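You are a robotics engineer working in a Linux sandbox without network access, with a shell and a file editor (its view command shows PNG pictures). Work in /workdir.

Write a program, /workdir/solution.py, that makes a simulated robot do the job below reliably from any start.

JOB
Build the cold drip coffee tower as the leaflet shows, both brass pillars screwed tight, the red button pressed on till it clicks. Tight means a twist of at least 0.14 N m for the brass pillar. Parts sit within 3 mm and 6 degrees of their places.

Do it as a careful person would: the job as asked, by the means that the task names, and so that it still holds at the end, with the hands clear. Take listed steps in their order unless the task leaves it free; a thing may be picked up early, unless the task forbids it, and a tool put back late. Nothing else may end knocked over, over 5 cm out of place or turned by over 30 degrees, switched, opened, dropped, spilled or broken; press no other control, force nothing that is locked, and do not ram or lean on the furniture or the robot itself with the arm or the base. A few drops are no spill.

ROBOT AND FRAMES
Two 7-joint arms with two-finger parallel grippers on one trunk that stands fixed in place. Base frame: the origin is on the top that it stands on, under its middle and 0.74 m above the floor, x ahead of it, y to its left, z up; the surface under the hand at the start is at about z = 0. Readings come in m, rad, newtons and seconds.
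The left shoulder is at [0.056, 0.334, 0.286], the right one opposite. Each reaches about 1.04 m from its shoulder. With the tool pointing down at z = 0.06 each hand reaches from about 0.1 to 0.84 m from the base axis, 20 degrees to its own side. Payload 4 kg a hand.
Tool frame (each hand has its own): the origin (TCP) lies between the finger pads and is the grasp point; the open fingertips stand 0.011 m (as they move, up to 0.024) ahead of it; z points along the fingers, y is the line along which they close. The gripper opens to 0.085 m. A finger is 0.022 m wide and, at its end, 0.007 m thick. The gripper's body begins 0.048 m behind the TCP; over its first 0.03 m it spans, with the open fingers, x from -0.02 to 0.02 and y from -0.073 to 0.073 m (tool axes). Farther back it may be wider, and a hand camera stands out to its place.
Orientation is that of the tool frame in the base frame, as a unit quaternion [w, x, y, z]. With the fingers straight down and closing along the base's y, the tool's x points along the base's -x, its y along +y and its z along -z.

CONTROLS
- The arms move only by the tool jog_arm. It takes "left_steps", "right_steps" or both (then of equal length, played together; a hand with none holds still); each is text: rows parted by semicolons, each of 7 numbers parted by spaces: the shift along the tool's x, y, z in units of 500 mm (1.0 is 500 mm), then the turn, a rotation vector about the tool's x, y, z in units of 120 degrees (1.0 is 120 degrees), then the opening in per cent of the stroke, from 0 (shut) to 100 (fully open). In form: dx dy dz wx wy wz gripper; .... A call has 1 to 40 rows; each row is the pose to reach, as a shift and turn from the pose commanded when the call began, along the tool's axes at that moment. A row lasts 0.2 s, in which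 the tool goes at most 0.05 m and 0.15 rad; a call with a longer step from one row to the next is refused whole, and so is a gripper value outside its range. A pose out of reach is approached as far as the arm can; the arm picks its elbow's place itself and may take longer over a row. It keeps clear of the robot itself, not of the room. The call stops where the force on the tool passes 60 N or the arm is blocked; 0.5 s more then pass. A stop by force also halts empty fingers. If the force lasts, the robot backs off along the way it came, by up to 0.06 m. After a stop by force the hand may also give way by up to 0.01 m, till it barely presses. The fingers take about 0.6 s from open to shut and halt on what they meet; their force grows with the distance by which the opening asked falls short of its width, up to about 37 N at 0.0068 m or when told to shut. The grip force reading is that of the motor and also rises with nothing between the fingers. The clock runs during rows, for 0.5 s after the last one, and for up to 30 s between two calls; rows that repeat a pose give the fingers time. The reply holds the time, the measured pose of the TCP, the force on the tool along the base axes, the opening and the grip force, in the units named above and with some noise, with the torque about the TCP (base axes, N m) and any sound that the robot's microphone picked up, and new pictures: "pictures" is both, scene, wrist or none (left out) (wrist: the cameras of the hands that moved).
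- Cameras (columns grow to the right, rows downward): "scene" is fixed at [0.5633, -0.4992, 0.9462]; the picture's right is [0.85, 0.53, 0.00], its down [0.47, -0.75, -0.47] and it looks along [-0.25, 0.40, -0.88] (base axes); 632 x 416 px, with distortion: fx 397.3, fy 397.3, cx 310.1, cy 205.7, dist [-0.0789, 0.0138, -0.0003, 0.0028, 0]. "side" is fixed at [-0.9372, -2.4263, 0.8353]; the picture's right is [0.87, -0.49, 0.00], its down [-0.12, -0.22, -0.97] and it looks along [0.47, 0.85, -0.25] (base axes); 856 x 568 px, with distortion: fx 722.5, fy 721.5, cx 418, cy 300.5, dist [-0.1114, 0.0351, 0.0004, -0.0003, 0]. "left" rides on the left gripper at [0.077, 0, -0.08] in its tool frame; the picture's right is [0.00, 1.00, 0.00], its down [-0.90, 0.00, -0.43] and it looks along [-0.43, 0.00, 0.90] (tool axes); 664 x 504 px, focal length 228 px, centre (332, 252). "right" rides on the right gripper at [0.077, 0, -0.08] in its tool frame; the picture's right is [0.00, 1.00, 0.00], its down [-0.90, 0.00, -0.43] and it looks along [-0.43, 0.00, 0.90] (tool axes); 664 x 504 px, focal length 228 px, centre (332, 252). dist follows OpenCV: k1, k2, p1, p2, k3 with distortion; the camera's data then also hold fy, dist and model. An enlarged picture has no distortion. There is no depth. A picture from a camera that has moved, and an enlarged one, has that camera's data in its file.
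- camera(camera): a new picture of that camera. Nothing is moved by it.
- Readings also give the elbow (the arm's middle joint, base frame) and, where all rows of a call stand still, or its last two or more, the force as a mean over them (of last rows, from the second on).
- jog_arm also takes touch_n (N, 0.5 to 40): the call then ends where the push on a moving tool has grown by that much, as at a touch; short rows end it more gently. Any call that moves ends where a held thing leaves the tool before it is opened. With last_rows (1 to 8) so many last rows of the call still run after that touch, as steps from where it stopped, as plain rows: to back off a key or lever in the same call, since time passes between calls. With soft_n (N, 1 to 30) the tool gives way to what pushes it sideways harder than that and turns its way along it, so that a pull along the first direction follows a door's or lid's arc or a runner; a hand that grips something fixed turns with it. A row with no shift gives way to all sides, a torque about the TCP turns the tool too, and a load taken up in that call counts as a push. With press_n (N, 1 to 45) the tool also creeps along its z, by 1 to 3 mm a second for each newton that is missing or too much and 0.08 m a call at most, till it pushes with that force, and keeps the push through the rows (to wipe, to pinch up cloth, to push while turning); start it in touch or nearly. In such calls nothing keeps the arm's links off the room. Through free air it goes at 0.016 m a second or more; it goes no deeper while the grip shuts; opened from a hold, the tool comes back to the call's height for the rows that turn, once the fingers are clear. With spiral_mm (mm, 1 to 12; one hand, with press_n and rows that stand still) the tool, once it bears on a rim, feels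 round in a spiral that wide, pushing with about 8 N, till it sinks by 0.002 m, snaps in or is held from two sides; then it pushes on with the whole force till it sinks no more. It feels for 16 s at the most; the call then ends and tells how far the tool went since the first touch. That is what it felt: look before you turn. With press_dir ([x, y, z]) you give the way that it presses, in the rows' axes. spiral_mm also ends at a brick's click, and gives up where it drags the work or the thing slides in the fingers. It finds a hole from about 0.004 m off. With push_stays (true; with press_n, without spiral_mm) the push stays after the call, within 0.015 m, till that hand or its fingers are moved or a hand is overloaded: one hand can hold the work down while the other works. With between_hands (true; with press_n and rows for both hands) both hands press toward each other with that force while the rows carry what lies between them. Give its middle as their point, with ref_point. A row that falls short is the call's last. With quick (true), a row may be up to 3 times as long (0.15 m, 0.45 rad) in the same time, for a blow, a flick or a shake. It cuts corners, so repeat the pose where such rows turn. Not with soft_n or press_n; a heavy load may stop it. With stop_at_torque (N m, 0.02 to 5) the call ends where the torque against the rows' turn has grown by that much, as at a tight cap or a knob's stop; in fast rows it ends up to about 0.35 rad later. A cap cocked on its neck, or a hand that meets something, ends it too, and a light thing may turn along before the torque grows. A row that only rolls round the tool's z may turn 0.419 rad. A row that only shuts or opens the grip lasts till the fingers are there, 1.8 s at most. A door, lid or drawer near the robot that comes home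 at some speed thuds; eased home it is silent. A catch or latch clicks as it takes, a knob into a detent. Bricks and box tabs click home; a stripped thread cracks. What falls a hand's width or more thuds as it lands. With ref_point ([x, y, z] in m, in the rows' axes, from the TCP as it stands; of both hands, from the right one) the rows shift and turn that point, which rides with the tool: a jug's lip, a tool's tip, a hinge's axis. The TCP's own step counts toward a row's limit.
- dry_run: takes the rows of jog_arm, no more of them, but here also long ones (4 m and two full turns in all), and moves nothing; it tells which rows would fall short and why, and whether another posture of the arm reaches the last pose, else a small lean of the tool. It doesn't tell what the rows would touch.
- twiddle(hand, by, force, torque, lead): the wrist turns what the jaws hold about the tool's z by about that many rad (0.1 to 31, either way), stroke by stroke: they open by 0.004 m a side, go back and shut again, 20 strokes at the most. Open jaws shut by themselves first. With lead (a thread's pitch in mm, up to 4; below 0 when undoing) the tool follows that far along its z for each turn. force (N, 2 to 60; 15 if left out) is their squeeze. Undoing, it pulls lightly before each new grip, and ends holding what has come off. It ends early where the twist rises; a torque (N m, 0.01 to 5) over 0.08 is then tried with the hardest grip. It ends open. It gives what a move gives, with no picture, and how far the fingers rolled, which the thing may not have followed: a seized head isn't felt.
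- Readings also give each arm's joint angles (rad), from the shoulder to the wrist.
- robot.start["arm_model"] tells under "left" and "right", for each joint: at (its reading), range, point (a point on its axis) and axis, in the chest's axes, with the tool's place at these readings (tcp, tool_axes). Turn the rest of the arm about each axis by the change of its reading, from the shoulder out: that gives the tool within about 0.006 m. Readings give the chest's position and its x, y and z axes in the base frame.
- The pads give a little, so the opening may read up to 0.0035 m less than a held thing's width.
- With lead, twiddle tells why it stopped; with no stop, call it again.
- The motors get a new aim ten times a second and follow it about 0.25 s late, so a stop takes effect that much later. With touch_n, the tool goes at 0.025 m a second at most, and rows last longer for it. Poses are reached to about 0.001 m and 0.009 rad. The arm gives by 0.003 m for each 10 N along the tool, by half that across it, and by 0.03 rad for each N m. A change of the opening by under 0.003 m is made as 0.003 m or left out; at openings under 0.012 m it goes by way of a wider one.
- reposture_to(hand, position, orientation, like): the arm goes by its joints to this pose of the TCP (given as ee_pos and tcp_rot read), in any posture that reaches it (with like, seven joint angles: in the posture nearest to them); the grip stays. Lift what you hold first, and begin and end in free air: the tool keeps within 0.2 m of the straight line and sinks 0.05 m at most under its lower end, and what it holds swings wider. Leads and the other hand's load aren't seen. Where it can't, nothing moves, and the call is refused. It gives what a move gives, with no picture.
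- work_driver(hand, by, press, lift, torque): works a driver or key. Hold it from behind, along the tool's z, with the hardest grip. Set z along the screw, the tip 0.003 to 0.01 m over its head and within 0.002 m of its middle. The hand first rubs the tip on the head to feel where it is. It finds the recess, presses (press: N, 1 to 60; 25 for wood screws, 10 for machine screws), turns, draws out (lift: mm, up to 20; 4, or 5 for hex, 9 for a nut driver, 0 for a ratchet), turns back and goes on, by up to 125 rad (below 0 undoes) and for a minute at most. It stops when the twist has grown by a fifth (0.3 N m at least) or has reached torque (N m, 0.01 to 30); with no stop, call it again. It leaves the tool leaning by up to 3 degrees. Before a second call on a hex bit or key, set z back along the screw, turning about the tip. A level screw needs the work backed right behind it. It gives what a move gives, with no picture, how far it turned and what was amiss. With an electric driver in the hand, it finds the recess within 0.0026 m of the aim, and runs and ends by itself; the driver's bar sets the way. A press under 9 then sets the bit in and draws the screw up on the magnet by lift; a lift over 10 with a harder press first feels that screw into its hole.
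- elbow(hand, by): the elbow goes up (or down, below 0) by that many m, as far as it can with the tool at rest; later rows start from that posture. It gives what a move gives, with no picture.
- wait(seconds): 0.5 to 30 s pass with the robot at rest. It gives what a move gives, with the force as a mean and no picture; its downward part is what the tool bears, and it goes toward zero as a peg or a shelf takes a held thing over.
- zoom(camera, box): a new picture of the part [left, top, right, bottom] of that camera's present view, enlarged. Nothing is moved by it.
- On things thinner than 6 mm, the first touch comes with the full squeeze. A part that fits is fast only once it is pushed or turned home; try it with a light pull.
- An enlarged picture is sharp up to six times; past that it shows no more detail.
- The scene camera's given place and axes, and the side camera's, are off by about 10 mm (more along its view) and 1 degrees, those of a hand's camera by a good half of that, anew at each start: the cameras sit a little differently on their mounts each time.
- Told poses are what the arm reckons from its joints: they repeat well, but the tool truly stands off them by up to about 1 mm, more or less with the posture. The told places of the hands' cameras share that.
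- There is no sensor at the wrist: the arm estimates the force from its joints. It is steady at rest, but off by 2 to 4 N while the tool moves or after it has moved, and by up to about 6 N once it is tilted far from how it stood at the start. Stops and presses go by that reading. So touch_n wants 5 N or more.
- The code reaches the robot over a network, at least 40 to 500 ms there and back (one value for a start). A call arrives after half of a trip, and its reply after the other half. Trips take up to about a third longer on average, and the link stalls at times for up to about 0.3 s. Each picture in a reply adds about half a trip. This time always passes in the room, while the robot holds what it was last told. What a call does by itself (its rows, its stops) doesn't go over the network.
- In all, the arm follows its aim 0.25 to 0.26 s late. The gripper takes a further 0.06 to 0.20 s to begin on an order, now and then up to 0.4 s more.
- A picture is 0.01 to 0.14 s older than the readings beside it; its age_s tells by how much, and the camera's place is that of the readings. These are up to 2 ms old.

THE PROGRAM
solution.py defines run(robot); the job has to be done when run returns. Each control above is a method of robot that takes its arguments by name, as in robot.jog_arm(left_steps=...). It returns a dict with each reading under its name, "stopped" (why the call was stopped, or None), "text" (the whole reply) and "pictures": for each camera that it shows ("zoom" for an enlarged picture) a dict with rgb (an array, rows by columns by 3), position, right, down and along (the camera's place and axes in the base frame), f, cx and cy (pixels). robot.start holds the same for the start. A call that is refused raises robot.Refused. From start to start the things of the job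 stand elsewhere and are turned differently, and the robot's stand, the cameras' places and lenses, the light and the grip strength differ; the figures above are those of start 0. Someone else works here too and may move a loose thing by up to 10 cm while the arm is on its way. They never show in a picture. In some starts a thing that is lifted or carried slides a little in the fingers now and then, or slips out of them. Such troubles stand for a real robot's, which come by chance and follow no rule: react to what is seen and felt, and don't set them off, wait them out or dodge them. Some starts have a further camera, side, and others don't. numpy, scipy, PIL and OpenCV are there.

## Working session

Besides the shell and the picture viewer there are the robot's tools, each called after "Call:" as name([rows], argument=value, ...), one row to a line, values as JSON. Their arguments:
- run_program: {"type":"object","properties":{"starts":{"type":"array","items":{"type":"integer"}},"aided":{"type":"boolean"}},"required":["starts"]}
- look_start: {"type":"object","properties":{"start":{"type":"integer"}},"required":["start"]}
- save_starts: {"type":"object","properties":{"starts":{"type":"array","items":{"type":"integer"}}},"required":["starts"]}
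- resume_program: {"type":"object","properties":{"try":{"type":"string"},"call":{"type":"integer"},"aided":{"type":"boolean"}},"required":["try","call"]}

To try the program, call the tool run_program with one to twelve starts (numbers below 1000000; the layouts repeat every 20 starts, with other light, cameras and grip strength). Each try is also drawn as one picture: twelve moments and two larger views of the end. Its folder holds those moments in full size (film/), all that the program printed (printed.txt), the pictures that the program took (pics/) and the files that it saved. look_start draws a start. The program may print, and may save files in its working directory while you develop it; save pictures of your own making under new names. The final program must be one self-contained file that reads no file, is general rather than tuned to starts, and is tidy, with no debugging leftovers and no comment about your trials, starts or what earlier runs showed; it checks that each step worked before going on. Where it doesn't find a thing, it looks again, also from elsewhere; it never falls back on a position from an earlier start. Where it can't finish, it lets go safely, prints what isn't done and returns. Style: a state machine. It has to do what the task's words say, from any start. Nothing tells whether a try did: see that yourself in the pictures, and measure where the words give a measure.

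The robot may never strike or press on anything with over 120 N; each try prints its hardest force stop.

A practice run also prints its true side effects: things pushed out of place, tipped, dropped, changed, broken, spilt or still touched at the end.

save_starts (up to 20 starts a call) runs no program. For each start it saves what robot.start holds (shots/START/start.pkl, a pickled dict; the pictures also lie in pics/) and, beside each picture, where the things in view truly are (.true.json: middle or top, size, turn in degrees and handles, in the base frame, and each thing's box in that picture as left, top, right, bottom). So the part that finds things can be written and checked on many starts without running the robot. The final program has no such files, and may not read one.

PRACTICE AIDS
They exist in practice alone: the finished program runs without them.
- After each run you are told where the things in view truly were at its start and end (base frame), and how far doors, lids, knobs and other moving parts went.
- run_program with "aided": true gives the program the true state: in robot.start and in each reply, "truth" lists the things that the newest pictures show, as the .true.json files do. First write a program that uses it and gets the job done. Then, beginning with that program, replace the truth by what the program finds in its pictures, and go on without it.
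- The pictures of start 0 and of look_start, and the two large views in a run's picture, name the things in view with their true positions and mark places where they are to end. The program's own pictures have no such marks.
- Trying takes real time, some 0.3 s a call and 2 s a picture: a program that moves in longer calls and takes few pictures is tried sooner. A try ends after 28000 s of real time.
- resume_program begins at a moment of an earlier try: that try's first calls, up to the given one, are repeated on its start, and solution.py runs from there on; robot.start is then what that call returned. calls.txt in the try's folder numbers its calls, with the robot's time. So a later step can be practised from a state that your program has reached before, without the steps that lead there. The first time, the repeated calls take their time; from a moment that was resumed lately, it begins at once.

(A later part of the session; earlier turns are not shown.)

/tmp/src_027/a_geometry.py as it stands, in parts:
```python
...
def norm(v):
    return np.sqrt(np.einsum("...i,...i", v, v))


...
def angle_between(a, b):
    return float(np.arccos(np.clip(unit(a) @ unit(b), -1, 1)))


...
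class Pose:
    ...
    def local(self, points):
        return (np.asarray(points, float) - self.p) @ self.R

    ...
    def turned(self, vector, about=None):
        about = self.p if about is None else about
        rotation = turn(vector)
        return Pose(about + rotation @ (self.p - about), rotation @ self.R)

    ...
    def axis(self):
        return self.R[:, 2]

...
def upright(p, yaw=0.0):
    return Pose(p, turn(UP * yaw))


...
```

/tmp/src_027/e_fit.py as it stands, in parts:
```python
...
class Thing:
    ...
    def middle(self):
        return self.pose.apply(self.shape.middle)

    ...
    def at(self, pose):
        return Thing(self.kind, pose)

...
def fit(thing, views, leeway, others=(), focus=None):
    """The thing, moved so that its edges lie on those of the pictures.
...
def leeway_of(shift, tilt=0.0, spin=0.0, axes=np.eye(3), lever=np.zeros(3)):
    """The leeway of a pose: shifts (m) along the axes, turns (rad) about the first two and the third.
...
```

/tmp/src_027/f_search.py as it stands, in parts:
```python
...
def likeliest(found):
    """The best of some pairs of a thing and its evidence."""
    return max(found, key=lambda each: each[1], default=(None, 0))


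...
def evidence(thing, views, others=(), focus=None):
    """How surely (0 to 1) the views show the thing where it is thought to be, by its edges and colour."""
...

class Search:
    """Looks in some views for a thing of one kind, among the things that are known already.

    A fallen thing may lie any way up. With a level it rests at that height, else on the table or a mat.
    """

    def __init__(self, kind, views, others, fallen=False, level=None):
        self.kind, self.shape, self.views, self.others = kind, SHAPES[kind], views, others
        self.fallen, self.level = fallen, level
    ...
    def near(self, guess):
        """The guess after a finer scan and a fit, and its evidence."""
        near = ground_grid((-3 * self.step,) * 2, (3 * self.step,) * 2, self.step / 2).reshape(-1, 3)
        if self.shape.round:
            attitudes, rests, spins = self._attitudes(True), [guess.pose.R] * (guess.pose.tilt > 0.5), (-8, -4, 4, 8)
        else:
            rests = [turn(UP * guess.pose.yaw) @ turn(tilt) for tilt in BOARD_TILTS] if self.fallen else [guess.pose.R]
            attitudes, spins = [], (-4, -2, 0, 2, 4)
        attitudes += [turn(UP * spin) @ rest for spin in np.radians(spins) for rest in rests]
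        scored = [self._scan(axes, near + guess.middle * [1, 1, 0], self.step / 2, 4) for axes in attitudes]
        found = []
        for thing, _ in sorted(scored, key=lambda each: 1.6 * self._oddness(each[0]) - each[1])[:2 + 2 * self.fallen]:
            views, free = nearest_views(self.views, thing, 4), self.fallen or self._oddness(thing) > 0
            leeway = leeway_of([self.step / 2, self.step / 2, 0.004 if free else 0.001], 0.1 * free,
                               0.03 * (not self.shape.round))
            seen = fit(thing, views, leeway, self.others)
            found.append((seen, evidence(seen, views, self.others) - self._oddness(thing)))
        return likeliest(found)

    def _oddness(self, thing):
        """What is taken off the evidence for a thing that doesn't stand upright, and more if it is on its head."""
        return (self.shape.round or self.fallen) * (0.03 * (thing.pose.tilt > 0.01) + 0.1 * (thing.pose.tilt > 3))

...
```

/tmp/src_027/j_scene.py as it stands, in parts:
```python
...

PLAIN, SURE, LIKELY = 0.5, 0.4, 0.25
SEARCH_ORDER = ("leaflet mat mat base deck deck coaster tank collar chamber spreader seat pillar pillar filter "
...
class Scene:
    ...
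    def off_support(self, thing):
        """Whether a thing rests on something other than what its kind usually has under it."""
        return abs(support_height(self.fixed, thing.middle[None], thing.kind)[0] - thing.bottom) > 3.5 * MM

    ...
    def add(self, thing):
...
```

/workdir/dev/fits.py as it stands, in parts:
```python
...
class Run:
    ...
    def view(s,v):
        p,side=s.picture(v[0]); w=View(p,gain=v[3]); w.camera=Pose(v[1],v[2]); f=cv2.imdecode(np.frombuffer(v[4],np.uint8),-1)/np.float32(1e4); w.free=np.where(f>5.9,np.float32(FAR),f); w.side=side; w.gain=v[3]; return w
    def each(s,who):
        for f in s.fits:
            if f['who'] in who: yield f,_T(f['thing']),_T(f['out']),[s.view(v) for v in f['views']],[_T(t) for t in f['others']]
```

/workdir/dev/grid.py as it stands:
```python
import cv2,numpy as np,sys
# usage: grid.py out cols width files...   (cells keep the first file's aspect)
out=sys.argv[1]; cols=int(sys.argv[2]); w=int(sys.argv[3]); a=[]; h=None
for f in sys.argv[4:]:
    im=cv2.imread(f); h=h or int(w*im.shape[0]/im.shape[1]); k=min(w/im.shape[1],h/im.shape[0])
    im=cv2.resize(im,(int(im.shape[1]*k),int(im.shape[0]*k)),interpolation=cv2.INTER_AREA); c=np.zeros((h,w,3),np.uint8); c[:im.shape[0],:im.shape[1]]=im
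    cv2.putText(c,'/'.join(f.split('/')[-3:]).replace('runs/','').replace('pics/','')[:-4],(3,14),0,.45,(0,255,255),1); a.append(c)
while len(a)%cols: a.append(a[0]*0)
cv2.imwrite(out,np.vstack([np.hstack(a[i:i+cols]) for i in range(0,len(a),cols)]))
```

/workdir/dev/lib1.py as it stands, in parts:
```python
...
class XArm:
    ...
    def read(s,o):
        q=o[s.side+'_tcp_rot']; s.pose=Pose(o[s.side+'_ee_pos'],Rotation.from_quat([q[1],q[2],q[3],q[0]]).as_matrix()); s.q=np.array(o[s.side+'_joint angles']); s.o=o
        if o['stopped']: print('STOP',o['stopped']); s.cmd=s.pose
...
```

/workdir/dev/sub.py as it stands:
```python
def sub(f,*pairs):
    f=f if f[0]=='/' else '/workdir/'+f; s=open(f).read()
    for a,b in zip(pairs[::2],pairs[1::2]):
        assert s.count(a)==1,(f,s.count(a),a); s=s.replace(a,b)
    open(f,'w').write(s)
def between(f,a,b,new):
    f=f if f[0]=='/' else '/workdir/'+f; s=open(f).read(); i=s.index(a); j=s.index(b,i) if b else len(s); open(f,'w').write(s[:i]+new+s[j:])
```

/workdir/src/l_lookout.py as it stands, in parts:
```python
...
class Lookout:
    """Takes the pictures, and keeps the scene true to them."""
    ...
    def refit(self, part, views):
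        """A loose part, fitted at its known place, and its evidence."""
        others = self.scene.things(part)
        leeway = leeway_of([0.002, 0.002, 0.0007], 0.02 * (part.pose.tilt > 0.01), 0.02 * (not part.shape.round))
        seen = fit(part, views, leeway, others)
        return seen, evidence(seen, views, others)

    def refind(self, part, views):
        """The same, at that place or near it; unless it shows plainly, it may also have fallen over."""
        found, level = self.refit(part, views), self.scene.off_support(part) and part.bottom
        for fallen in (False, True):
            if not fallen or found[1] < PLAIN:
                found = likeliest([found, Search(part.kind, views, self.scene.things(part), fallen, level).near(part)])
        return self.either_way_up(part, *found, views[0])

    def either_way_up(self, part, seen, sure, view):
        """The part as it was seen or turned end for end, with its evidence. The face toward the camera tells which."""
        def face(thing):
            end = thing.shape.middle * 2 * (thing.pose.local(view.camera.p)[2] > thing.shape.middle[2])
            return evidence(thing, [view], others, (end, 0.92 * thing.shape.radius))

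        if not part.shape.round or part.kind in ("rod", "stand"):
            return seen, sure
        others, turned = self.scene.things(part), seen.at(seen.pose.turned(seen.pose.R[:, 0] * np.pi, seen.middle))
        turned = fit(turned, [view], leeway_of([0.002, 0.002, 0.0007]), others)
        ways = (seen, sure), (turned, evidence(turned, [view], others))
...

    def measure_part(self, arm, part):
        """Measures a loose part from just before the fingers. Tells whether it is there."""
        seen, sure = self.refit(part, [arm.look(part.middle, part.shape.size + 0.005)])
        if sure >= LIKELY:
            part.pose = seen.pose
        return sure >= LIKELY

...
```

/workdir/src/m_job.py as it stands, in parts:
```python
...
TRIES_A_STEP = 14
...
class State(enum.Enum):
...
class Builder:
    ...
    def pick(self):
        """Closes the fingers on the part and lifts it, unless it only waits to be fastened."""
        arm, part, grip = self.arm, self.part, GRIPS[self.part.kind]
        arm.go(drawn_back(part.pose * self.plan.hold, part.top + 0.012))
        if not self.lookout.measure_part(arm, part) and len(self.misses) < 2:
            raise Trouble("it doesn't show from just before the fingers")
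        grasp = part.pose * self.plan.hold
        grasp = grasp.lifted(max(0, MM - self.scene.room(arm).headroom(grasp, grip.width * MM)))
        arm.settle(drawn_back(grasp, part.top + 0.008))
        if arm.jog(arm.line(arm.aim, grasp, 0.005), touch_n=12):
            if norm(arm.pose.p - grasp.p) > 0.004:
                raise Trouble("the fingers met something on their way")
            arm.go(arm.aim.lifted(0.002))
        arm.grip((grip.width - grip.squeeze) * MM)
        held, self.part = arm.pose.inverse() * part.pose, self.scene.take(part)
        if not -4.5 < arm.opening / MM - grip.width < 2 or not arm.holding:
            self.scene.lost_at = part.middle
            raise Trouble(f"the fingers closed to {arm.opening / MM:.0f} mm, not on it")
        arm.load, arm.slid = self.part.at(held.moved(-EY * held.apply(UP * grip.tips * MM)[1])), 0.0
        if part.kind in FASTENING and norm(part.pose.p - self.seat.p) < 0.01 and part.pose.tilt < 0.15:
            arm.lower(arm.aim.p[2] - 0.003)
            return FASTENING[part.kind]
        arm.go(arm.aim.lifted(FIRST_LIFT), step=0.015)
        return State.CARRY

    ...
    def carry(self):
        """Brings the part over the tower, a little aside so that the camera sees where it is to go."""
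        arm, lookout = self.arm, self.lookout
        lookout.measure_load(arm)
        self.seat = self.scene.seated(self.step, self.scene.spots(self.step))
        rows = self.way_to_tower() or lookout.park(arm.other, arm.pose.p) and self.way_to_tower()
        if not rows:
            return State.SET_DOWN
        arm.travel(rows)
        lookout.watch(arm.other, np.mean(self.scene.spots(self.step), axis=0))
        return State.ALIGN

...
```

```bash
cd /workdir; for s in 11 51 71; do echo ==== $s; awk '/approach button/{f=1} f' runs/028_start$s/log.txt | grep -v "^  #\|side_view\|track_tower\|measure_mate\|^  yaw\|^align\|^locate\|^release\|^insert" | cut -c1-150 | head -70; done
```

```text
==== 11
== approach button right #28 t26.7 real168 cpu53 mb303
  plan right yaw -90 open 40 q [-0.65  0.24 -0.48  2.19  0.16  0.74  1.63]
  fit#32 refind button[ 346.8 -398.5    0. ] lean[0. 0.] d[ 0.5 -0.3  0. ] tool-d[-0.3  0.5 -0. ] ev[0.61]
  near 0.61 button[ 346.8 -398.4    0.1] lean[0. 0.]
  fit#32 either_way_up button[ 346.8 -397.8   16. ] lean[ 0. -0.] d[-0.   0.7 -0. ] tool-d[ 0.7 -0.   0. ] ev[0.61]
== approach button right #32 t67.7 real219 cpu55 mb303
  plan right yaw -71 open 40 q [ 0.74  0.5  -0.39  2.24  0.76  1.21  0.2 ]
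  fit#35 refind button[ 347.2 -397.8   16. ] lean[-0.1  0.3] d[ 0.3  0.1 -0. ] tool-d[-0.   0.3  0.1] ev[0.61]
  near 0.51 button[ 347.8 -399.5    0.5] lean[0. 0.]
  fit#35 either_way_up button[ 347.8 -399.5    0.4] lean[ 0.1 -0.3] d[ 0.7 -1.8  0.4] tool-d[-1.7  0.   1.1] ev[0.5]
pick button right #35 t83.5 real256 cpu68 mb303
  fit#37 measure_part button[ 347.3 -397.4   15.9] lean[-0.2  0.4] d[ 0.2  0.4 -0.2] tool-d[ 0.3  0.3 -0.1] ev[0.55]
  grip 16.1
carry button right #41 t91.3 real271 cpu68 mb303
  load#42 button[ 347.4 -397.7   55.8] lean[-0.2  0.4] tool-d[-0.  0.  0.] 0.2:[0.46] 0.2:[0.46] -10.9:[0.06]
set_down button right #44 t101.0 real295 cpu68 mb303
  load#46 button[271.5 -39.9  53.5] lean[-9.9 56.4] tool-d[0. 0. 0.] 0.0:[0.54] -3.2:[0.55] -9.6:[0.4]
== approach button right #50 t116.0 real328 cpu69 mb303
  plan right yaw -80 open 40 q [ 0.75  0.47 -0.11  1.8  -0.07  1.01  0.93]
  fit#54 refind button[272.5 -41.    7.9] lean[-9.9 56.4] d[ 0.5 -1.  -0. ] tool-d[-1.   0.3 -0.1] ev[0.64]
  near 0.55 button[271.7 -41.2   7.2] lean[-6. 57.]
  fit#54 either_way_up button[269.9 -26.1   8. ] lean[  9.9 -56.4] d[ 0.2 -0.9  0. ] tool-d[-0.9  0.  -0.1] ev[0.33]
pick button right #54 t132.4 real357 cpu75 mb303
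  fit#56 measure_part button[272.7 -40.8   7.9] lean[-9.9 56.4] d[ 0.2  0.2 -0.1] tool-d[0.2 0.2 0. ] ev[0.78]
  grip 16.1
carry button right #60 t139.7 real372 cpu75 mb303
  load#61 button[272.6 -40.5  48.9] lean[-9.9 56.4] tool-d[ 0.  0. -0.] 0.1:[0.56] -0.4:[0.58] -8.7:[0.13]
set_down button right #63 t148.7 real398 cpu75 mb303
  load#65 button[272.5 -40.3  53.7] lean[-0.3 57.3] tool-d[0. 0. 0.] 0.1:[0.58] -0.3:[0.63] -8.8:[0.08]
== approach button right #69 t162.4 real433 cpu76 mb303
  plan right yaw -90 open 40 q [ 1.1   0.61 -0.04  1.58  0.16  1.24  0.36]
  fit#73 refind button[271.2 -40.    8. ] lean[ 0.  57.3] d[-0.8  0.  -0. ] tool-d[ 0.  -0.8  0. ] ev[0.69]
  near 0.64 button[270.6 -40.    7.7] lean[ 4.  57.1]
  fit#73 either_way_up button[271.1 -25.6   8.2] lean[ -0.  -57.3] d[-0.  -1.6  0.1] tool-d[-1.6 -0.   0.4] ev[0.49]
pick button right #73 t173.4 real455 cpu78 mb303
  fit#75 measure_part button[271.1 -40.    8. ] lean[ 0.  57.3] d[-0. -0. -0.] tool-d[-0. -0.  0.] ev[0.85]
  grip 16.1
carry button right #79 t180.8 real468 cpu78 mb303
  load#80 button[270.8 -39.7  47.9] lean[ 0.  57.3] tool-d[ 0.  0. -0.] 1.1:[0.62] 1.1:[0.63] -9.4:[0.03]
  load#82 button[344.1  58.4 159.8] lean[ 0.2 -0.9] tool-d[-3.1  0.2  1.2] -0.4:[0.38] -3.3:[0.63] -6.1:[0.43] SLID
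  load#88 button[284.   86.1  31.2] lean[0.2 0.4] tool-d[ 3.5  0.2 -4.2] 2.1:[0.63, 0.02] 4.6:[0.68, 0.43] 4.7:[0.68, 0.44] 2.1:[0.62, 0.02] -3.5:[0.4
  RESULT button off [ 1.3 -0.1  0. ]
verify button right #92 t200.2 real522 cpu80 mb303
  fit#95 inspect button[284.6  88.3  18.6] lean[0.  0.7] d[ 1.  -0.   0.1] tool-d[ 0.   1.  -0.1] ev[0.83, 0.61]
finish button right #95 t201.5 real528 cpu80 mb303
==== 51
== approach button right #28 t29.7 real172 cpu51 mb300
  plan right yaw -90 open 40 q [-0.54  0.22 -0.36  2.2   0.11  0.74  1.68]
  fit#32 refind button[ 345.7 -396.9    0. ] lean[0. 0.] d[ 0.2 -0.5  0. ] tool-d[-0.5  0.2 -0. ] ev[0.61]
  near 0.61 button[ 345.7 -396.9    0.1] lean[0. 0.]
  fit#32 either_way_up button[ 345.7 -396.4   16. ] lean[ 0. -0.] d[-0.   0.6 -0. ] tool-d[ 0.6 -0.   0. ] ev[0.59]
== approach button right #32 t71.2 real221 cpu53 mb300
  plan right yaw 140 open 40 q [-0.4   1.01  0.23  1.01 -0.28  1.92 -0.08]
  fit#35 refind button[ 345.9 -396.1   16. ] lean[ 0.2 -0.2] d[ 0.2  0.2 -0. ] tool-d[ 0.  -0.3  0. ] ev[0.71]
  near 0.58 button[ 345.7 -396.    15.7] lean[ 1.5 -1.1]
  fit#35 either_way_up button[ 344.5 -395.     0.4] lean[-0.2  0.2] d[-1.5  1.2  0.4] tool-d[-1.6  0.   1.1] ev[0.6]
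pick button right #35 t89.6 real261 cpu65 mb300
  fit#37 measure_part button[ 345.8 -396.6   15.9] lean[ 0.3 -0.3] d[-0.1 -0.5 -0.1] tool-d[ 0.2  0.4 -0.1] ev[0.52]
  grip 15.6
carry button right #41 t98.7 real277 cpu65 mb300
  load#42 button[ 345.3 -396.6   55.8] lean[ 0.3 -0.3] tool-d[-0.  0. -0.] 0.2:[0.31] 0.3:[0.31] -10.0:[0.09]
set_down button right #44 t108.0 real299 cpu65 mb300
  load#46 button[271.6 -39.3  53.4] lean[-9.9 56.4] tool-d[ 0. -0.  0.] 0.1:[0.47] -2.8:[0.51] -8.9:[0.41]
== approach button right #50 t125.7 real337 cpu66 mb300
  plan right yaw -80 open 40 q [ 0.81  0.47 -0.04  1.8  -0.12  1.02  0.98]
  fit#54 refind button[271.7 -41.2   8. ] lean[-9.9 56.4] d[-0.3 -1.2  0. ] tool-d[-1.2 -0.5  0.1] ev[0.61]
  near 0.51 button[272.2 -41.    8.2] lean[-13.9  55.6]
  fit#54 either_way_up button[269.1 -26.3   8.1] lean[  9.9 -56.4] d[ 0.2 -0.8  0. ] tool-d[-0.9  0.  -0. ] ev[0.32]
pick button right #54 t143.2 real370 cpu72 mb300
  fit#56 measure_part button[271.9 -41.2   7.9] lean[-9.9 56.4] d[ 0.2  0.1 -0. ] tool-d[0.  0.2 0. ] ev[0.77]
  grip 15.6
carry button right #60 t152.0 real384 cpu72 mb300
  load#61 button[272.1 -42.   49.2] lean[-9.9 56.4] tool-d[-0.6 -0.1 -0.6] 0.9:[0.53] 0.6:[0.7] -7.5:[0.11]
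set_down button right #63 t161.6 real408 cpu72 mb300
  load#65 button[271.8 -39.2  54.1] lean[-37.   43.8] tool-d[-0. -0. -0.] 0.2:[0.7] -0.2:[0.71] -8.2:[0.12]
== approach button right #69 t176.4 real441 cpu73 mb300
  plan right yaw -50 open 40 q [ 1.3   0.47 -0.01  1.83  0.3   1.04  0.78]
  fit#73 refind button[272.  -39.7   7.9] lean[-36.8  43.9] d[-0.   0.3 -0.1] tool-d[0.2 0.2 0. ] ev[0.71]
  near 0.62 button[272.1 -38.9   8.5] lean[-39.8  41.2]
  fit#73 either_way_up button[262.8 -28.7   8.1] lean[ 36.8 -43.9] d[ 1.  -1.2  0.1] tool-d[-1.6  0.   0.4] ev[0.51]
pick button right #73 t187.3 real462 cpu75 mb300
  fit#75 measure_part button[272.1 -39.8   8. ] lean[-36.8  43.9] d[ 0.1 -0.1 -0. ] tool-d[-0.1  0.1  0.1] ev[0.79]
  grip 15.6
carry button right #79 t195.6 real477 cpu75 mb300
  load#80 button[272.5 -40.2  48.2] lean[-36.8  43.9] tool-d[-0. -0.  0.] 0.7:[0.7] 0.6:[0.71] -10.9:[0.07]
set_down button right #82 t207.3 real511 cpu79 mb300
  load#84 button[272.2 -40.   53.7] lean[ 0.1 57.3] tool-d[-0. -0.  0.] 0.9:[0.74] 0.9:[0.74] -10.4:[0.1]
== approach button right #88 t224.2 real551 cpu80 mb300
  plan right yaw -90 open 40 q [1.21 0.61 0.13 1.59 0.08 1.23 0.45]
  fit#92 refind button[275.4 -39.9   7.9] lean[ 0.  57.3] d[ 3.4  0.1 -0. ] tool-d[0.1 3.4 0. ] ev[0.65]
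  near 0.56 button[275.5 -33.4   0.1] lean[0. 0.]
  fit#92 either_way_up button[275.4 -25.6   8.1] lean[ -0.  -57.3] d[ 0.  -1.7  0.1] tool-d[-1.7 -0.   0.4] ev[0.46]
pick button right #92 t235.2 real572 cpu82 mb300
  fit#94 measure_part button[275.6 -40.2   8. ] lean[ 0.  57.3] d[ 0.2 -0.3 -0. ] tool-d[-0.3  0.3  0.1] ev[0.81]
  grip 16.0
carry button right #98 t244.3 real586 cpu82 mb300
  load#99 button[275.7 -40.6  48.6] lean[ 0.  57.3] tool-d[ 0. -0.  0.] 0.1:[0.73] -0.1:[0.73] -5.9:[0.25]
set_down button right #101 t255.7 real619 cpu86 mb300
  load#103 button[271.5 -40.   53.3] lean[-0.  57.3] tool-d[ 0. -0. -0.] 0.8:[0.72] 0.7:[0.72] -10.5:[0.11]
== approach button right #109 t273.2 real661 cpu87 mb300
  plan right yaw -90 open 40 q [1.2  0.6  0.12 1.59 0.08 1.23 0.44]
  fit#113 refind button[272.3 -39.2   7.9] lean[ 0.  57.3] d[ 0.3  0.8 -0.1] tool-d[ 0.8  0.3 -0.1] ev[0.65]
  near 0.58 button[272.3 -32.9  -0.2] lean[0. 0.]
  fit#113 either_way_up button[272.3 -24.8   8.1] lean[ -0.  -57.3] d[-0.  -1.6  0.1] tool-d[-1.6 -0.   0.4] ev[0.46]
pick button right #113 t284.1 real684 cpu89 mb300
  fit#115 measure_part button[272.5 -39.3   7.9] lean[ 0.  57.3] d[ 0.2 -0.1 -0. ] tool-d[-0.1  0.2  0.1] ev[0.8]
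  grip 16.0
carry button right #119 t292.5 real698 cpu89 mb300
  load#120 button[273.3 -40.   48. ] lean[ 0.  57.3] tool-d[ 0.  0. -0.] 0.3:[0.72] 0.1:[0.72] -5.7:[0.14]
set_down button right #122 t303.8 real732 cpu92 mb300
  load#124 button[272.4 -40.2  53.9] lean[ 0.  57.3] tool-d[ 0.  0. -0.] 0.2:[0.74] 0.0:[0.74] -11.2:[0.13]
== approach button right #128 t318.9 real768 cpu93 mb300
  plan right yaw -90 open 40 q [1.2  0.61 0.11 1.59 0.08 1.24 0.43]
  fit#132 refind button[272.2 -39.1   7.9] lean[-0.  57.3] d[ 0.2  0.9 -0.1] tool-d[ 0.9  0.2 -0.2] ev[0.65]
  near 0.60 button[272.2 -32.7  -0.2] lean[0. 0.]
  fit#132 either_way_up button[272.2 -24.7   8. ] lean[  0.  -57.3] d[-0.  -1.6  0.1] tool-d[-1.6 -0.   0.4] ev[0.47]
==== 71
== approach button right #30 t68.9 real213 cpu50 mb300
  plan right yaw -90 open 40 q [-0.56  0.23 -0.38  2.19  0.12  0.75  1.67]
  fit#34 refind button[ 346.  -398.4    0. ] lean[0. 0.] d[ 0.5 -0.2  0. ] tool-d[-0.2  0.5 -0. ] ev[0.59]
  near 0.59 button[ 346.  -398.4    0. ] lean[0. 0.]
  fit#34 either_way_up button[ 345.9 -397.7   16. ] lean[ 0. -0.] d[-0.   0.7 -0. ] tool-d[ 0.7 -0.   0. ] ev[0.56]
== approach button right #34 t84.5 real240 cpu51 mb300
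  plan right yaw -70 open 40 q [ 0.78  0.5  -0.34  2.24  0.75  1.19  0.23]
  fit#37 refind button[ 346.5 -397.5   16. ] lean[-0.1  0.3] d[ 0.6  0.2 -0. ] tool-d[0.  0.6 0. ] ev[0.53]
  near 0.45 button[ 346.9 -398.5    0.8] lean[0. 0.]
  fit#37 either_way_up button[ 347.1 -399.2    0.4] lean[ 0.1 -0.3] d[ 0.6 -1.8  0.4] tool-d[-1.6 -0.   1.1] ev[0.45]
pick button right #37 t100.7 real276 cpu63 mb300
  fit#39 measure_part button[ 346.4 -397.4   15.9] lean[-0.2  0.4] d[-0.1  0.1 -0.1] tool-d[ 0.2 -0.1 -0.1] ev[0.41]
  grip 16.0
carry button right #43 t110.6 real293 cpu63 mb300
  load#44 button[ 346.5 -397.8   55.8] lean[-0.6  1.2] tool-d[0.2 0.1 0.5] -0.3:[0.33] -0.5:[0.39] -11.2:[0.04]
set_down button right #46 t121.0 real316 cpu64 mb300
  load#48 button[291.6 -29.8  54.4] lean[-10.   56.4] tool-d[0. 0. 0.] -0.1:[0.49] -3.6:[0.46] -9.9:[0.36]
== approach button right #52 t138.2 real352 cpu64 mb300
  plan right yaw -80 open 40 q [1.29 0.61 0.22 1.59 0.07 1.2  0.62]
  fit#56 refind button[291.9 -30.5   7.9] lean[-9.9 56.4] d[-0.1 -0.5 -0. ] tool-d[-0.5 -0.2  0.2] ev[0.62]
  near 0.60 button[290.7 -24.2  -0.1] lean[0. 0.]
  fit#56 either_way_up button[289.4 -16.4   8.2] lean[  9.9 -56.4] d[ 0.3 -1.6  0.1] tool-d[-1.6  0.   0.4] ev[0.46]
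pick button right #56 t152.0 real377 cpu66 mb300
  fit#58 measure_part button[291.4 -30.4   7.8] lean[-9.9 56.4] d[-0.5  0.1 -0.1] tool-d[ 0.2 -0.5  0. ] ev[0.74]
  grip 15.5
carry button right #62 t162.2 real394 cpu66 mb300
  load#63 button[291.7 -30.1  48.3] lean[-10.   56.4] tool-d[ 0.  0. -0.] -0.1:[0.54] -0.4:[0.54] -6.1:[0.11]
set_down button right #65 t174.0 real426 cpu70 mb300
  load#67 button[292.6 -30.7  53.4] lean[-10.   56.4] tool-d[ 0. -0. -0.] -0.2:[0.53] -0.5:[0.54] -6.0:[0.18]
== approach button right #71 t191.0 real463 cpu71 mb300
  plan right yaw -80 open 40 q [1.29 0.62 0.23 1.57 0.06 1.22 0.63]
  fit#75 refind button[292.8 -30.4   7.9] lean[-9.9 56.4] d[ 0.8 -0.4  0. ] tool-d[-0.5  0.8  0.2] ev[0.64]
  near 0.62 button[291.7 -24.1  -0.2] lean[0. 0.]
  fit#75 either_way_up button[290.4 -16.2   8.1] lean[  9.9 -56.4] d[ 0.3 -1.6  0.1] tool-d[-1.5  0.   0.4] ev[0.48]
pick button right #75 t202.2 real486 cpu73 mb300
  fit#77 measure_part button[292.7 -30.3   7.8] lean[-9.9 56.4] d[-0.2  0.2 -0.1] tool-d[ 0.2 -0.1  0. ] ev[0.73]
  grip 15.5
carry button right #81 t211.8 real501 cpu73 mb300
  load#82 button[292.9 -30.3  48.1] lean[-10.   56.4] tool-d[-0. -0.  0.] -0.1:[0.58] -0.3:[0.57] -6.1:[0.1]
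set_down button right #84 t223.5 real533 cpu77 mb300
  load#86 button[291.9 -30.4  53.9] lean[-10.   56.4] tool-d[ 0. -0.  0.] 0.3:[0.58] 0.1:[0.58] -7.3:[0.12]
== approach button right #90 t240.5 real569 cpu78 mb300
  plan right yaw -80 open 40 q [1.29 0.61 0.22 1.58 0.07 1.21 0.63]
  fit#94 refind button[292.5 -30.5   7.9] lean[-9.9 56.4] d[ 0.5 -0.5  0. ] tool-d[-0.6  0.4  0.2] ev[0.59]
  near 0.60 button[291.4 -24.2  -0.2] lean[0. 0.]
  fit#94 either_way_up button[291.2 -22.8  15.7] lean[ 0. -0.] d[-0.3  1.4 -0.2] tool-d[ 1.4  0.  -0.3] ev[0.38]
== approach button right #94 t251.7 real589 cpu80 mb300
  plan right yaw -90 open 40 q [ 1.07  0.37  0.2   1.96 -0.1   0.83  0.75]
  fit#97 refind button[291.4 -23.4  -0. ] lean[0. 0.] d[ 0.   0.8 -0. ] tool-d[ 0.8 -0.   0. ] ev[0.42]
  near 0.44 button[291.3 -23.7  -0.2] lean[0. 0.]
  near 0.48 button[290.7 -23.7  -1.4] lean[ 2.8 -1.2]
  fit#97 either_way_up button[291.7 -24.7  14.6] lean[-2.8  1.2] d[ 0.2 -0.6  0. ] tool-d[-0.6  0.2 -0. ] ev[0.42]
== approach button right #97 t257.4 real601 cpu83 mb300
  plan left yaw 28 open 40 q [ 1.26  0.97 -0.82  1.44  1.    1.79  0.36]
  fit#104 refind button[289.3 -25.8  15.8] lean[-2.6  1.3] d[-2.3 -1.1 -0.5] tool-d[ 2.2  0.2 -1.4] ev[0.2]
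  near 0.31 button[286.8 -23.7  -0.1] lean[0. 0.]
  near 0.33 button[289.  -31.3   8. ] lean[-0.  57.2]
  fit#104 either_way_up button[289.3 -16.5   7.2] lean[  0.  -57.2] d[ 0.3 -1.2 -0.1] tool-d[ 0.3 -1.2 -0.2] ev[0.31]
== approach button left #104 t315.2 real721 cpu123 mb300
  plan right yaw -90 open 40 q [ 1.01  0.7  -0.2   1.44  0.27  1.36  0.29]
  fit#111 refind button[290.6 -30.8   8.6] lean[-0.  57.2] d[ 1.7  0.5 -0.1] tool-d[ 0.5  1.7 -0.1] ev[0.43]
  near 0.58 button[292.1 -31.2   7.2] lean[-8.  56.7]
  fit#111 either_way_up button[290.1 -17.    7.8] lean[  8.  -56.7] d[ 0.3 -1.6  0.2] tool-d[-1.6  0.3  0.4] ev[0.47]
== approach button right #111 t344.6 real769 cpu125 mb300
  plan right yaw -82 open 40 q [ 0.97  0.61 -0.24  1.59  0.3   1.22  0.39]
  fit#114 refind button[292.  -30.5   7.9] lean[-8.  56.7] d[-0.   0.7 -0.1] tool-d[ 0.7  0.1 -0.1] ev[0.62]
  near 0.58 button[291.1 -24.3  -0.1] lean[0. 0.]
  fit#114 either_way_up button[290.1 -16.2   8.6] lean[  8.  -56.7] d[ 0.3 -1.5  0.1] tool-d[-1.5  0.1  0.3] ev[0.43]
pick button right #114 t350.2 real781 cpu127 mb300
  fit#116 measure_part button[291.7 -30.    7.9] lean[-8.  56.7] d[-0.3  0.5 -0.1] tool-d[ 0.6 -0.2 -0.1] ev[0.01]
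```

```bash
cd /workdir; cat > /tmp/b8.py <<'E'
exec(open('/workdir/dev/fits.py').read())
import collections
def face(thing,view,others,k):
    end = thing.shape.middle * 2 * (thing.pose.local(view.camera.p)[2] > thing.shape.middle[2])
    return evidence(thing, [view], others, (end, k * thing.shape.radius))
res=collections.defaultdict(list)
for r in [f'027_start{i}' for i in range(91,101)]:
    R=Run(r); done=set()
    for f,t,o,views,others in R.each(('refind',)):
        if not t.shape.round: continue
        if (t.kind,tuple(np.round(t.pose.p,2))) in done: continue
        done.add((t.kind,tuple(np.round(t.pose.p,2))))
        res[t.kind].append(f'{face(o,views[0],others,.92):.2f}/{face(o,views[0],others,.965):.2f}')
for k,v in res.items(): print(k,' '.join(v[:14]))
for r in ('028_start11','028_start51','028_start71'):
    R=Run(r)
    for f,t,o,views,others in list(R.each(('refind',)))[:9]:
        up=o.at(upright(o.middle*[1,1,0])); out=[]
        for fallen in (0,1):
            s,e=Search('button',views,others,fallen).near(up)
            for x in (s,fit(s.at(s.pose.turned(s.pose.R[:,0]*np.pi,s.middle)),views,leeway_of([.002,.002,.0007]),others)):
                out.append(f't{np.degrees(x.pose.tilt):3.0f} y{np.degrees(np.arctan2(*x.pose.axis[1::-1])):4.0f} {evidence(x,views,others):.2f}+{face(x,views[0],others,.965):.2f}')
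        print(r,f['n'],f'refit t{np.degrees(o.pose.tilt):3.0f} y{np.degrees(np.arctan2(*o.pose.axis[1::-1])):4.0f} {evidence(o,views,others):.2f}+{face(o,views[0],others,.965):.2f} |',' | '.join(out))
E
OMP_NUM_THREADS=1 python3 /tmp/b8.py; python3 dev/grid.py dev/t.png 4 450 runs/028_start71/f0[3-9]*refind* runs/028_start71/f1[01]*refind*  runs/028_start71/f116*
```

```text
coaster 0.81/0.81 0.79/0.79 0.81/0.81 0.76/0.76 0.73/0.73 0.80/0.80 0.80/0.80 0.76/0.76 0.81/0.81 0.82/0.82
carafe 0.63/0.63 0.46/0.46 0.53/0.53 0.49/0.49 0.46/0.46 0.60/0.60 0.48/0.48 0.55/0.55 0.52/0.52 0.48/0.48
collar 0.85/0.85 0.79/0.79 0.90/0.90 0.91/0.91 0.85/0.85 0.86/0.86 0.84/0.84 0.85/0.85 0.84/0.84 0.93/0.93
pillar 0.64/0.64 0.80/0.80 0.73/0.73 0.80/0.80 0.74/0.74 0.69/0.69 0.63/0.63 0.79/0.79 0.82/0.82 0.66/0.66 0.81/0.81 0.74/0.74 0.85/0.85 0.82/0.82
chamber 0.74/0.74 0.64/0.64 0.78/0.78 0.64/0.64 0.70/0.70 0.75/0.75 0.71/0.71 0.67/0.67 0.77/0.77 0.68/0.68
filter 0.57/0.57 0.71/0.71 0.59/0.59 0.59/0.59 0.59/0.59 0.66/0.66 0.40/0.40 0.59/0.59 0.58/0.58 0.65/0.65
spreader 0.00/0.75 0.00/0.71 0.00/0.68 0.00/0.74 0.00/0.65 0.00/0.77 0.00/0.86 0.00/0.81 0.00/0.85 0.00/0.67 0.00/0.73
finial 0.82/0.82 0.89/0.89 0.46/0.46 0.67/0.67 0.84/0.84 0.87/0.87 0.83/0.83 0.88/0.88 0.61/0.61 0.18/0.18 0.40/0.40 0.87/0.87 0.86/0.86 0.85/0.85
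seat 0.73/0.73 0.66/0.66 0.81/0.81 0.75/0.75 0.54/0.54 0.68/0.68 0.64/0.64 0.71/0.71 0.77/0.77 0.70/0.70
stand 0.49/0.49 0.50/0.50 0.46/0.46 0.34/0.34 0.47/0.47 0.36/0.36 0.29/0.29 0.52/0.52 0.33/0.33 0.26/0.26
tank 0.00/0.77 0.00/0.50 0.00/0.70 0.00/-0.00 0.00/0.72 0.00/0.68 0.00/0.67 0.00/0.72 0.00/0.66 0.00/0.69 0.00/0.65 0.00/0.74
lid 0.65/0.65 0.68/0.68 0.79/0.79 0.70/0.70 0.65/0.65 0.65/0.65 0.46/0.46 0.44/0.44 0.39/0.39 0.75/0.75
button 0.03/0.03 0.05/0.05 0.02/0.02 0.71/0.71 0.58/0.58 0.83/0.83 0.62/0.62 0.89/0.89 0.75/0.75 0.52/0.52 0.49/0.49 0.79/0.79
028_start11 32 refit t  0 y   0 0.61+0.04 | t  0 y   0 0.61+0.04 | t180 y -90 0.61+0.66 | t  3 y -92 0.65+0.14 | t177 y  88 0.60+0.66
028_start11 35 refit t180 y 103 0.61+0.64 | t  0 y   0 0.51+0.53 | t180 y -90 0.59+0.62 | t  1 y 124 0.49+0.43 | t179 y -56 0.59+0.64
028_start11 54 refit t 90 y 100 0.64+0.65 | t  0 y   0 0.38+-0.10 | t180 y -90 0.30+0.05 | t 89 y  90 0.44+0.49 | t 91 y -90 0.28+0.12
028_start11 73 refit t 90 y  90 0.69+0.69 | t  0 y   0 0.57+0.30 | t180 y -90 0.37+-0.03 | t 89 y  90 0.68+0.68 | t 91 y -90 0.49+0.35
028_start51 32 refit t  0 y   0 0.61+0.06 | t  0 y   0 0.61+0.06 | t180 y -90 0.59+0.63 | t  2 y -95 0.64+0.15 | t178 y  85 0.57+0.61
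028_start51 35 refit t180 y -44 0.71+0.77 | t  0 y   0 0.55+0.54 | t180 y -90 0.71+0.76 | t178 y -36 0.71+0.76 | t  2 y 144 0.56+0.58
028_start51 54 refit t 90 y 100 0.61+0.63 | t  0 y   0 0.35+-0.18 | t180 y -90 0.25+0.09 | t 89 y  90 0.40+0.46 | t 91 y -90 0.25+-0.03
028_start51 73 refit t 90 y 130 0.71+0.70 | t  0 y   0 0.57+0.36 | t180 y -90 0.36+-0.00 | t  2 y -22 0.55+0.42 | t178 y 158 0.36+0.06
028_start51 92 refit t 90 y  90 0.65+0.65 | t  0 y   0 0.56+0.28 | t180 y -90 0.34+0.00 | t 89 y  90 0.64+0.66 | t 91 y -90 0.45+0.32
028_start51 113 refit t 90 y  90 0.65+0.66 | t  0 y   0 0.58+0.24 | t180 y -90 0.33+-0.03 | t 89 y  90 0.63+0.65 | t 91 y -90 0.45+0.35
028_start51 132 refit t 90 y  90 0.65+0.66 | t  0 y   0 0.60+0.28 | t180 y -90 0.35+0.01 | t 89 y  90 0.64+0.65 | t 91 y -90 0.46+0.36
028_start51 151 refit t 90 y  90 0.66+0.68 | t  0 y   0 0.59+0.28 | t180 y -90 0.36+0.00 | t 89 y  90 0.65+0.67 | t 91 y -90 0.45+0.35
028_start51 170 refit t 90 y  90 0.65+0.65 | t  0 y   0 0.57+0.31 | t180 y -90 0.34+0.01 | t 89 y  90 0.62+0.64 | t 91 y -90 0.46+0.38
028_start71 34 refit t  0 y   0 0.59+0.02 | t  0 y   0 0.59+0.02 | t180 y -90 0.56+0.61 | t  3 y -96 0.63+0.12 | t177 y  84 0.55+0.61
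028_start71 37 refit t180 y 117 0.53+0.56 | t  0 y   0 0.47+0.49 | t180 y -90 0.52+0.54 | t  1 y 122 0.45+0.39 | t179 y -58 0.51+0.55
028_start71 56 refit t 90 y 100 0.62+0.64 | t  0 y   0 0.60+0.30 | t180 y -90 0.40+0.03 | t  1 y  97 0.59+0.30 | t179 y -83 0.39+0.01
028_start71 75 refit t 90 y 100 0.64+0.67 | t  0 y   0 0.62+0.32 | t180 y -90 0.39+-0.00 | t  1 y -76 0.63+0.33 | t179 y 104 0.40+0.02
028_start71 94 refit t 90 y 100 0.59+0.61 | t  0 y   0 0.60+0.30 | t180 y -90 0.37+-0.02 | t  0 y  56 0.59+0.30 | t180 y-124 0.37+-0.03
028_start71 97 refit t  0 y   0 0.42+-0.09 | t  0 y   0 0.44+-0.13 | t180 y -90 0.40+0.36 | t  4 y -20 0.50+-0.06 | t176 y 160 0.34+0.03
028_start71 104 refit t177 y 154 0.20+0.13 | t  0 y   0 0.33+0.34 | t180 y -90 0.29+-0.00 | t 93 y  90 0.36+0.32 | t 87 y -90 0.31+0.17
028_start71 111 refit t 93 y  90 0.43+0.47 | t  0 y   0 0.51+0.34 | t180 y -90 0.34+0.05 | t  1 y-169 0.49+0.34 | t179 y  11 0.34+0.06
028_start71 114 refit t 88 y  98 0.62+0.60 | t  0 y   0 0.58+0.27 | t180 y -90 0.39+0.03 | t  1 y  -1 0.58+0.26 | t179 y 179 0.39+0.02
```

View /workdir/dev/t.png

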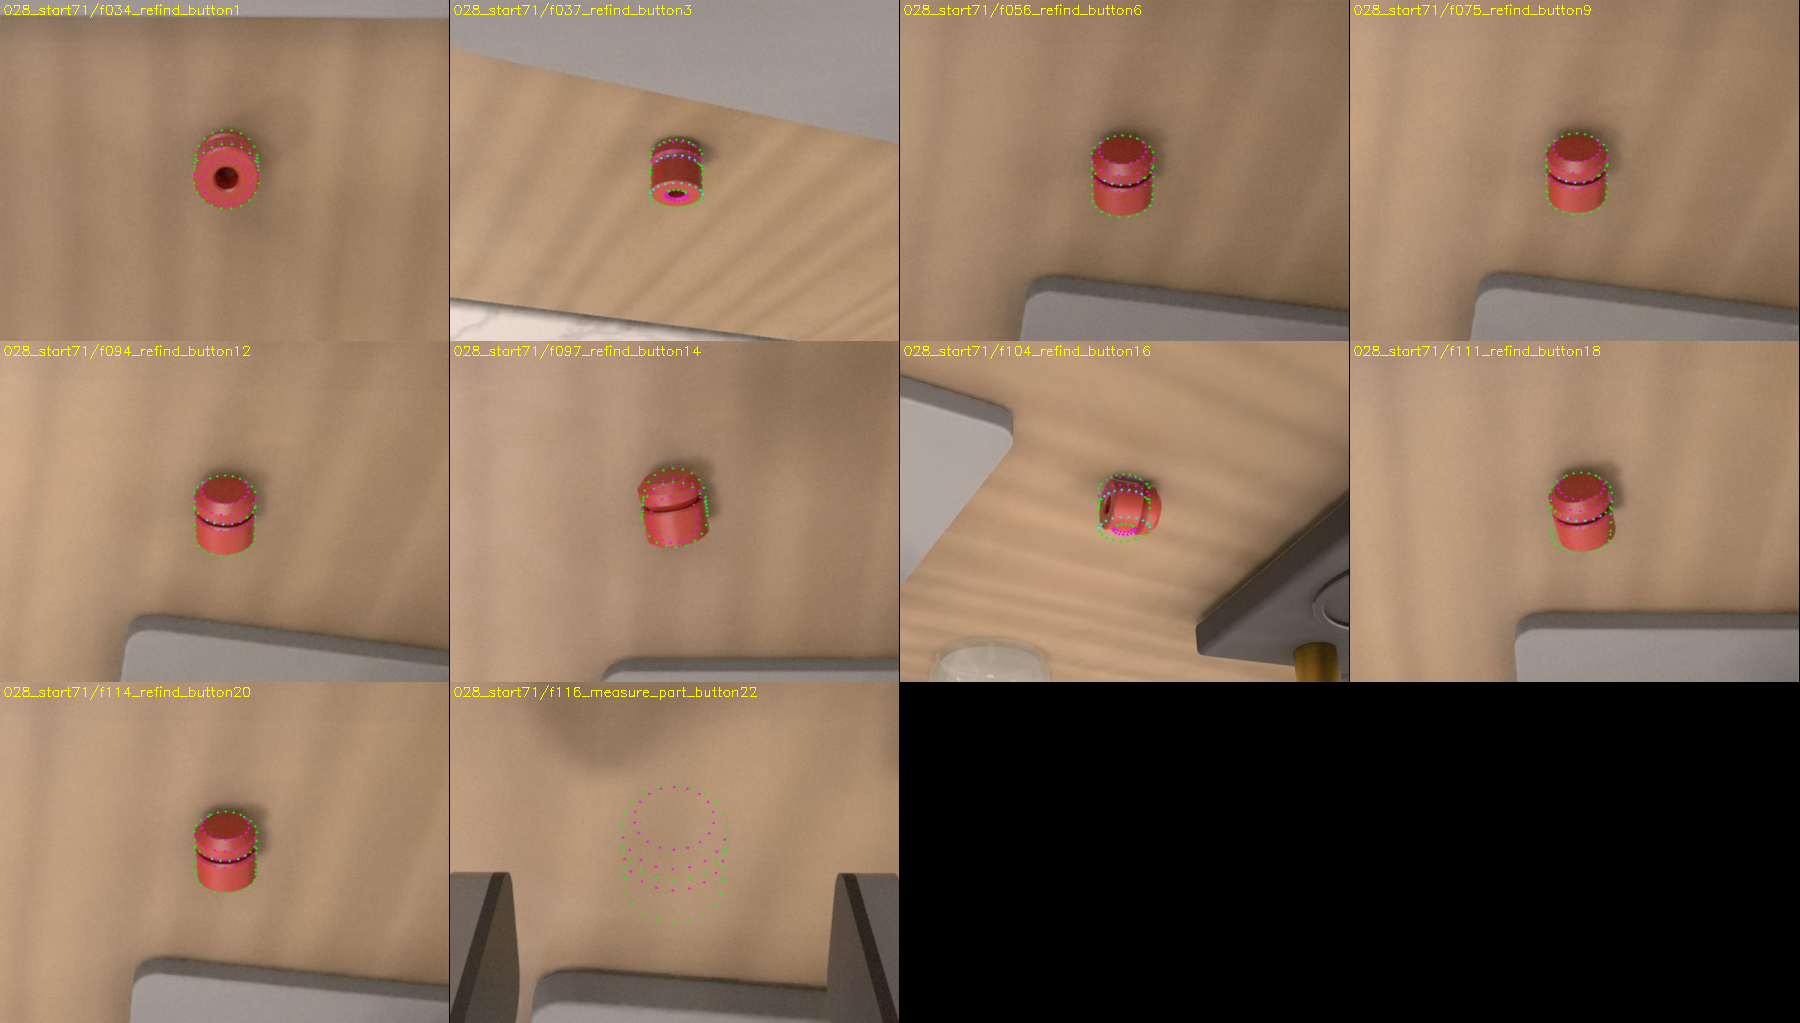

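```bash
cd /workdir; python3 - <<'E'
exec(open('dev/sub.py').read())
sub('src/f_search.py','''class Search:''','''def rating(thing, sure, views, others):
    """A thing's evidence, weighed with that of its end toward the camera, which tells how a squat one is turned."""
    shape = thing.shape
    if not views or not shape.round or shape.height > 3 * shape.radius:
        return sure
    end = 2 * shape.middle * (thing.pose.local(views[0].camera.p)[2] > shape.middle[2])
    return (2 * sure + evidence(thing, views[:1], others, (end, 0.965 * shape.radius))) / 3


class Search:''','''            found.append((seen, evidence(seen, views, self.others) - self._oddness(thing)))
        return likeliest(found)
''','''            sure = evidence(seen, views, self.others) - self._oddness(thing)
            found.append(((seen, sure), rating(seen, sure, views * self.fallen, self.others)))
        return likeliest(found)[0]
''')
between('src/l_lookout.py','    def refind','    def measure_part','''    def refind(self, part, views):
        """The same, at that place or near it, either end up; unless it shows plainly, it may also have fallen over."""
        def rated(seen, sure, favour=0.0):
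            return (seen, sure), rating(seen, sure, views, others) + favour

        others, level = self.scene.things(part), self.scene.off_support(part) and part.bottom
        found = [rated(*self.refit(part, views), 0.03)]
        for fallen in (False, True):
            if not fallen or likeliest(found)[1] < PLAIN:
                found.append(rated(*Search(part.kind, views, others, fallen, level).near(part)))
        seen = likeliest(found)[0][0]
        if part.shape.round and part.kind != "rod":
            seen = seen.at(seen.pose.turned(seen.pose.R[:, 0] * np.pi, seen.middle))
            seen = fit(seen, views, leeway_of([0.002, 0.002, 0.0007]), others)
            found.append(rated(seen, evidence(seen, views, others), -0.03))
        return likeliest(found)[0]

''')
sub('src/j_scene.py','PLAIN, SURE, LIKELY = 0.5,','PLAIN, SURE, LIKELY = 0.56,')
sub('src/m_job.py','''        if not rows:
            return State.SET_DOWN
''','''        if not rows:
            self.misses.append((arm, self.plan))
            return State.SET_DOWN
''','''        if not self.lookout.measure_part(arm, part) and len(self.misses) < 2:''','''        if not self.lookout.measure_part(arm, part) and self.tries < TRIES_A_STEP / 2:''')
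E
cat > /tmp/b9.py <<'E'
exec(open('/workdir/dev/fits.py').read())
class Sc(Scene):
    def things(s,*a): return s.o
def rf(t,views,others):
    sc=Sc(); sc.o=others; sc.fixed=[o for o in others if o.kind in('mat',)]; L=Lookout([],sc); return L.refind(t,views)
D=lambda x:f't{np.degrees(x.pose.tilt):3.0f} y{np.degrees(np.arctan2(*x.pose.axis[1::-1])):4.0f}'
if sys.argv[1]=='a':
  for r in ('028_start11','028_start51','028_start71'):
    R=Run(r)
    for f,t,o,views,others in list(R.each(('refind',)))[:9]:
        s,e=rf(t,views,others); s2,e2=rf(o.at(upright(o.middle*[1,1,0])),views,others)
        print(r,f['n'],'prior',D(t),'->',D(s),f'{e:.2f} | from upright',D(s2),f'{e2:.2f}')
else:
  for r in [f'027_start{i}' for i in range(91,101)]:
    R=Run(r); done=set(); t0=time.process_time()
    for f,t,o,views,others in R.each(('refind',)):
        if (t.kind,tuple(np.round(t.pose.p,2))) in done: continue
        done.add((t.kind,tuple(np.round(t.pose.p,2))))
        s,e=rf(t,views,others)
        if angle_between(s.pose.axis,o.pose.axis)>.03 or norm(s.middle-o.middle)>.001 or e<.4: print(r,f['n'],t.kind,D(o),'->',D(s),f'{e:.2f}',((s.middle-o.middle)*1000).round(1))
    print(r,round(time.process_time()-t0))
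E
export OMP_NUM_THREADS=1; python3 /tmp/b9.py a > /tmp/a.txt & python3 /tmp/b9.py b; wait; cat /tmp/a.txt
```

```text
027_start91 479 button t  0 y   0 -> t180 y -57 0.58 [-0.   1.   1.3]
027_start91 550 button t  0 y   0 -> t180 y -43 0.54 [-0.8  0.6  1. ]
027_start91 604 button t  0 y   0 -> t179 y -21 0.52 [-0.4  0.2 -0.4]
027_start91 4
027_start92 4
027_start93 417 tank t 12 y 178 -> t 12 y 178 -0.00 [0. 0. 0.]
027_start93 4
027_start94 3
027_start95 3
027_start96 3
027_start97 4
027_start98 3
027_start99 437 lid t  0 y   0 -> t 11 y -86 0.67 [-0.3 -0.8  5.6]
027_start99 3
027_start100 3
028_start11 32 prior t  0 y   0 -> t180 y -46 0.48 | from upright t180 y -38 0.48
028_start11 35 prior t180 y   0 -> t180 y 103 0.61 | from upright t180 y -90 0.60
028_start11 54 prior t 90 y 100 -> t 90 y 100 0.64 | from upright t 89 y  90 0.41
028_start11 73 prior t 90 y  90 -> t 90 y  90 0.69 | from upright t 89 y  90 0.65
028_start51 32 prior t  0 y   0 -> t180 y -65 0.46 | from upright t180 y -67 0.46
028_start51 35 prior t180 y   0 -> t180 y -44 0.71 | from upright t180 y -90 0.71
028_start51 54 prior t 90 y 100 -> t 90 y 100 0.61 | from upright t 89 y  90 0.37
028_start51 73 prior t 90 y 130 -> t 90 y 130 0.71 | from upright t  0 y   0 0.57
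028_start51 92 prior t 90 y  90 -> t 90 y  90 0.65 | from upright t 89 y  90 0.61
028_start51 113 prior t 90 y  90 -> t 90 y  90 0.65 | from upright t 89 y  90 0.60
028_start51 132 prior t 90 y  90 -> t 90 y  90 0.65 | from upright t 89 y  90 0.61
028_start51 151 prior t 90 y  90 -> t 90 y  90 0.66 | from upright t 89 y  90 0.62
028_start51 170 prior t 90 y  90 -> t 90 y  90 0.65 | from upright t 89 y  90 0.59
028_start71 34 prior t  0 y   0 -> t180 y -46 0.43 | from upright t180 y  -8 0.43
028_start71 37 prior t180 y   0 -> t180 y 117 0.53 | from upright t180 y -90 0.52
028_start71 56 prior t 90 y 100 -> t 90 y 100 0.62 | from upright t  0 y   0 0.60
028_start71 75 prior t 90 y 100 -> t 90 y 100 0.64 | from upright t  0 y   0 0.62
028_start71 94 prior t 90 y 100 -> t 90 y 100 0.59 | from upright t  0 y   0 0.60
028_start71 97 prior t  0 y   0 -> t 88 y  90 0.40 | from upright t 89 y  90 0.40
028_start71 104 prior t177 y 156 -> t 93 y  90 0.33 | from upright t  0 y   0 0.33
028_start71 111 prior t 93 y  90 -> t 88 y  98 0.58 | from upright t  0 y   0 0.51
028_start71 114 prior t 88 y  98 -> t 88 y  98 0.62 | from upright t  0 y   0 0.58
```

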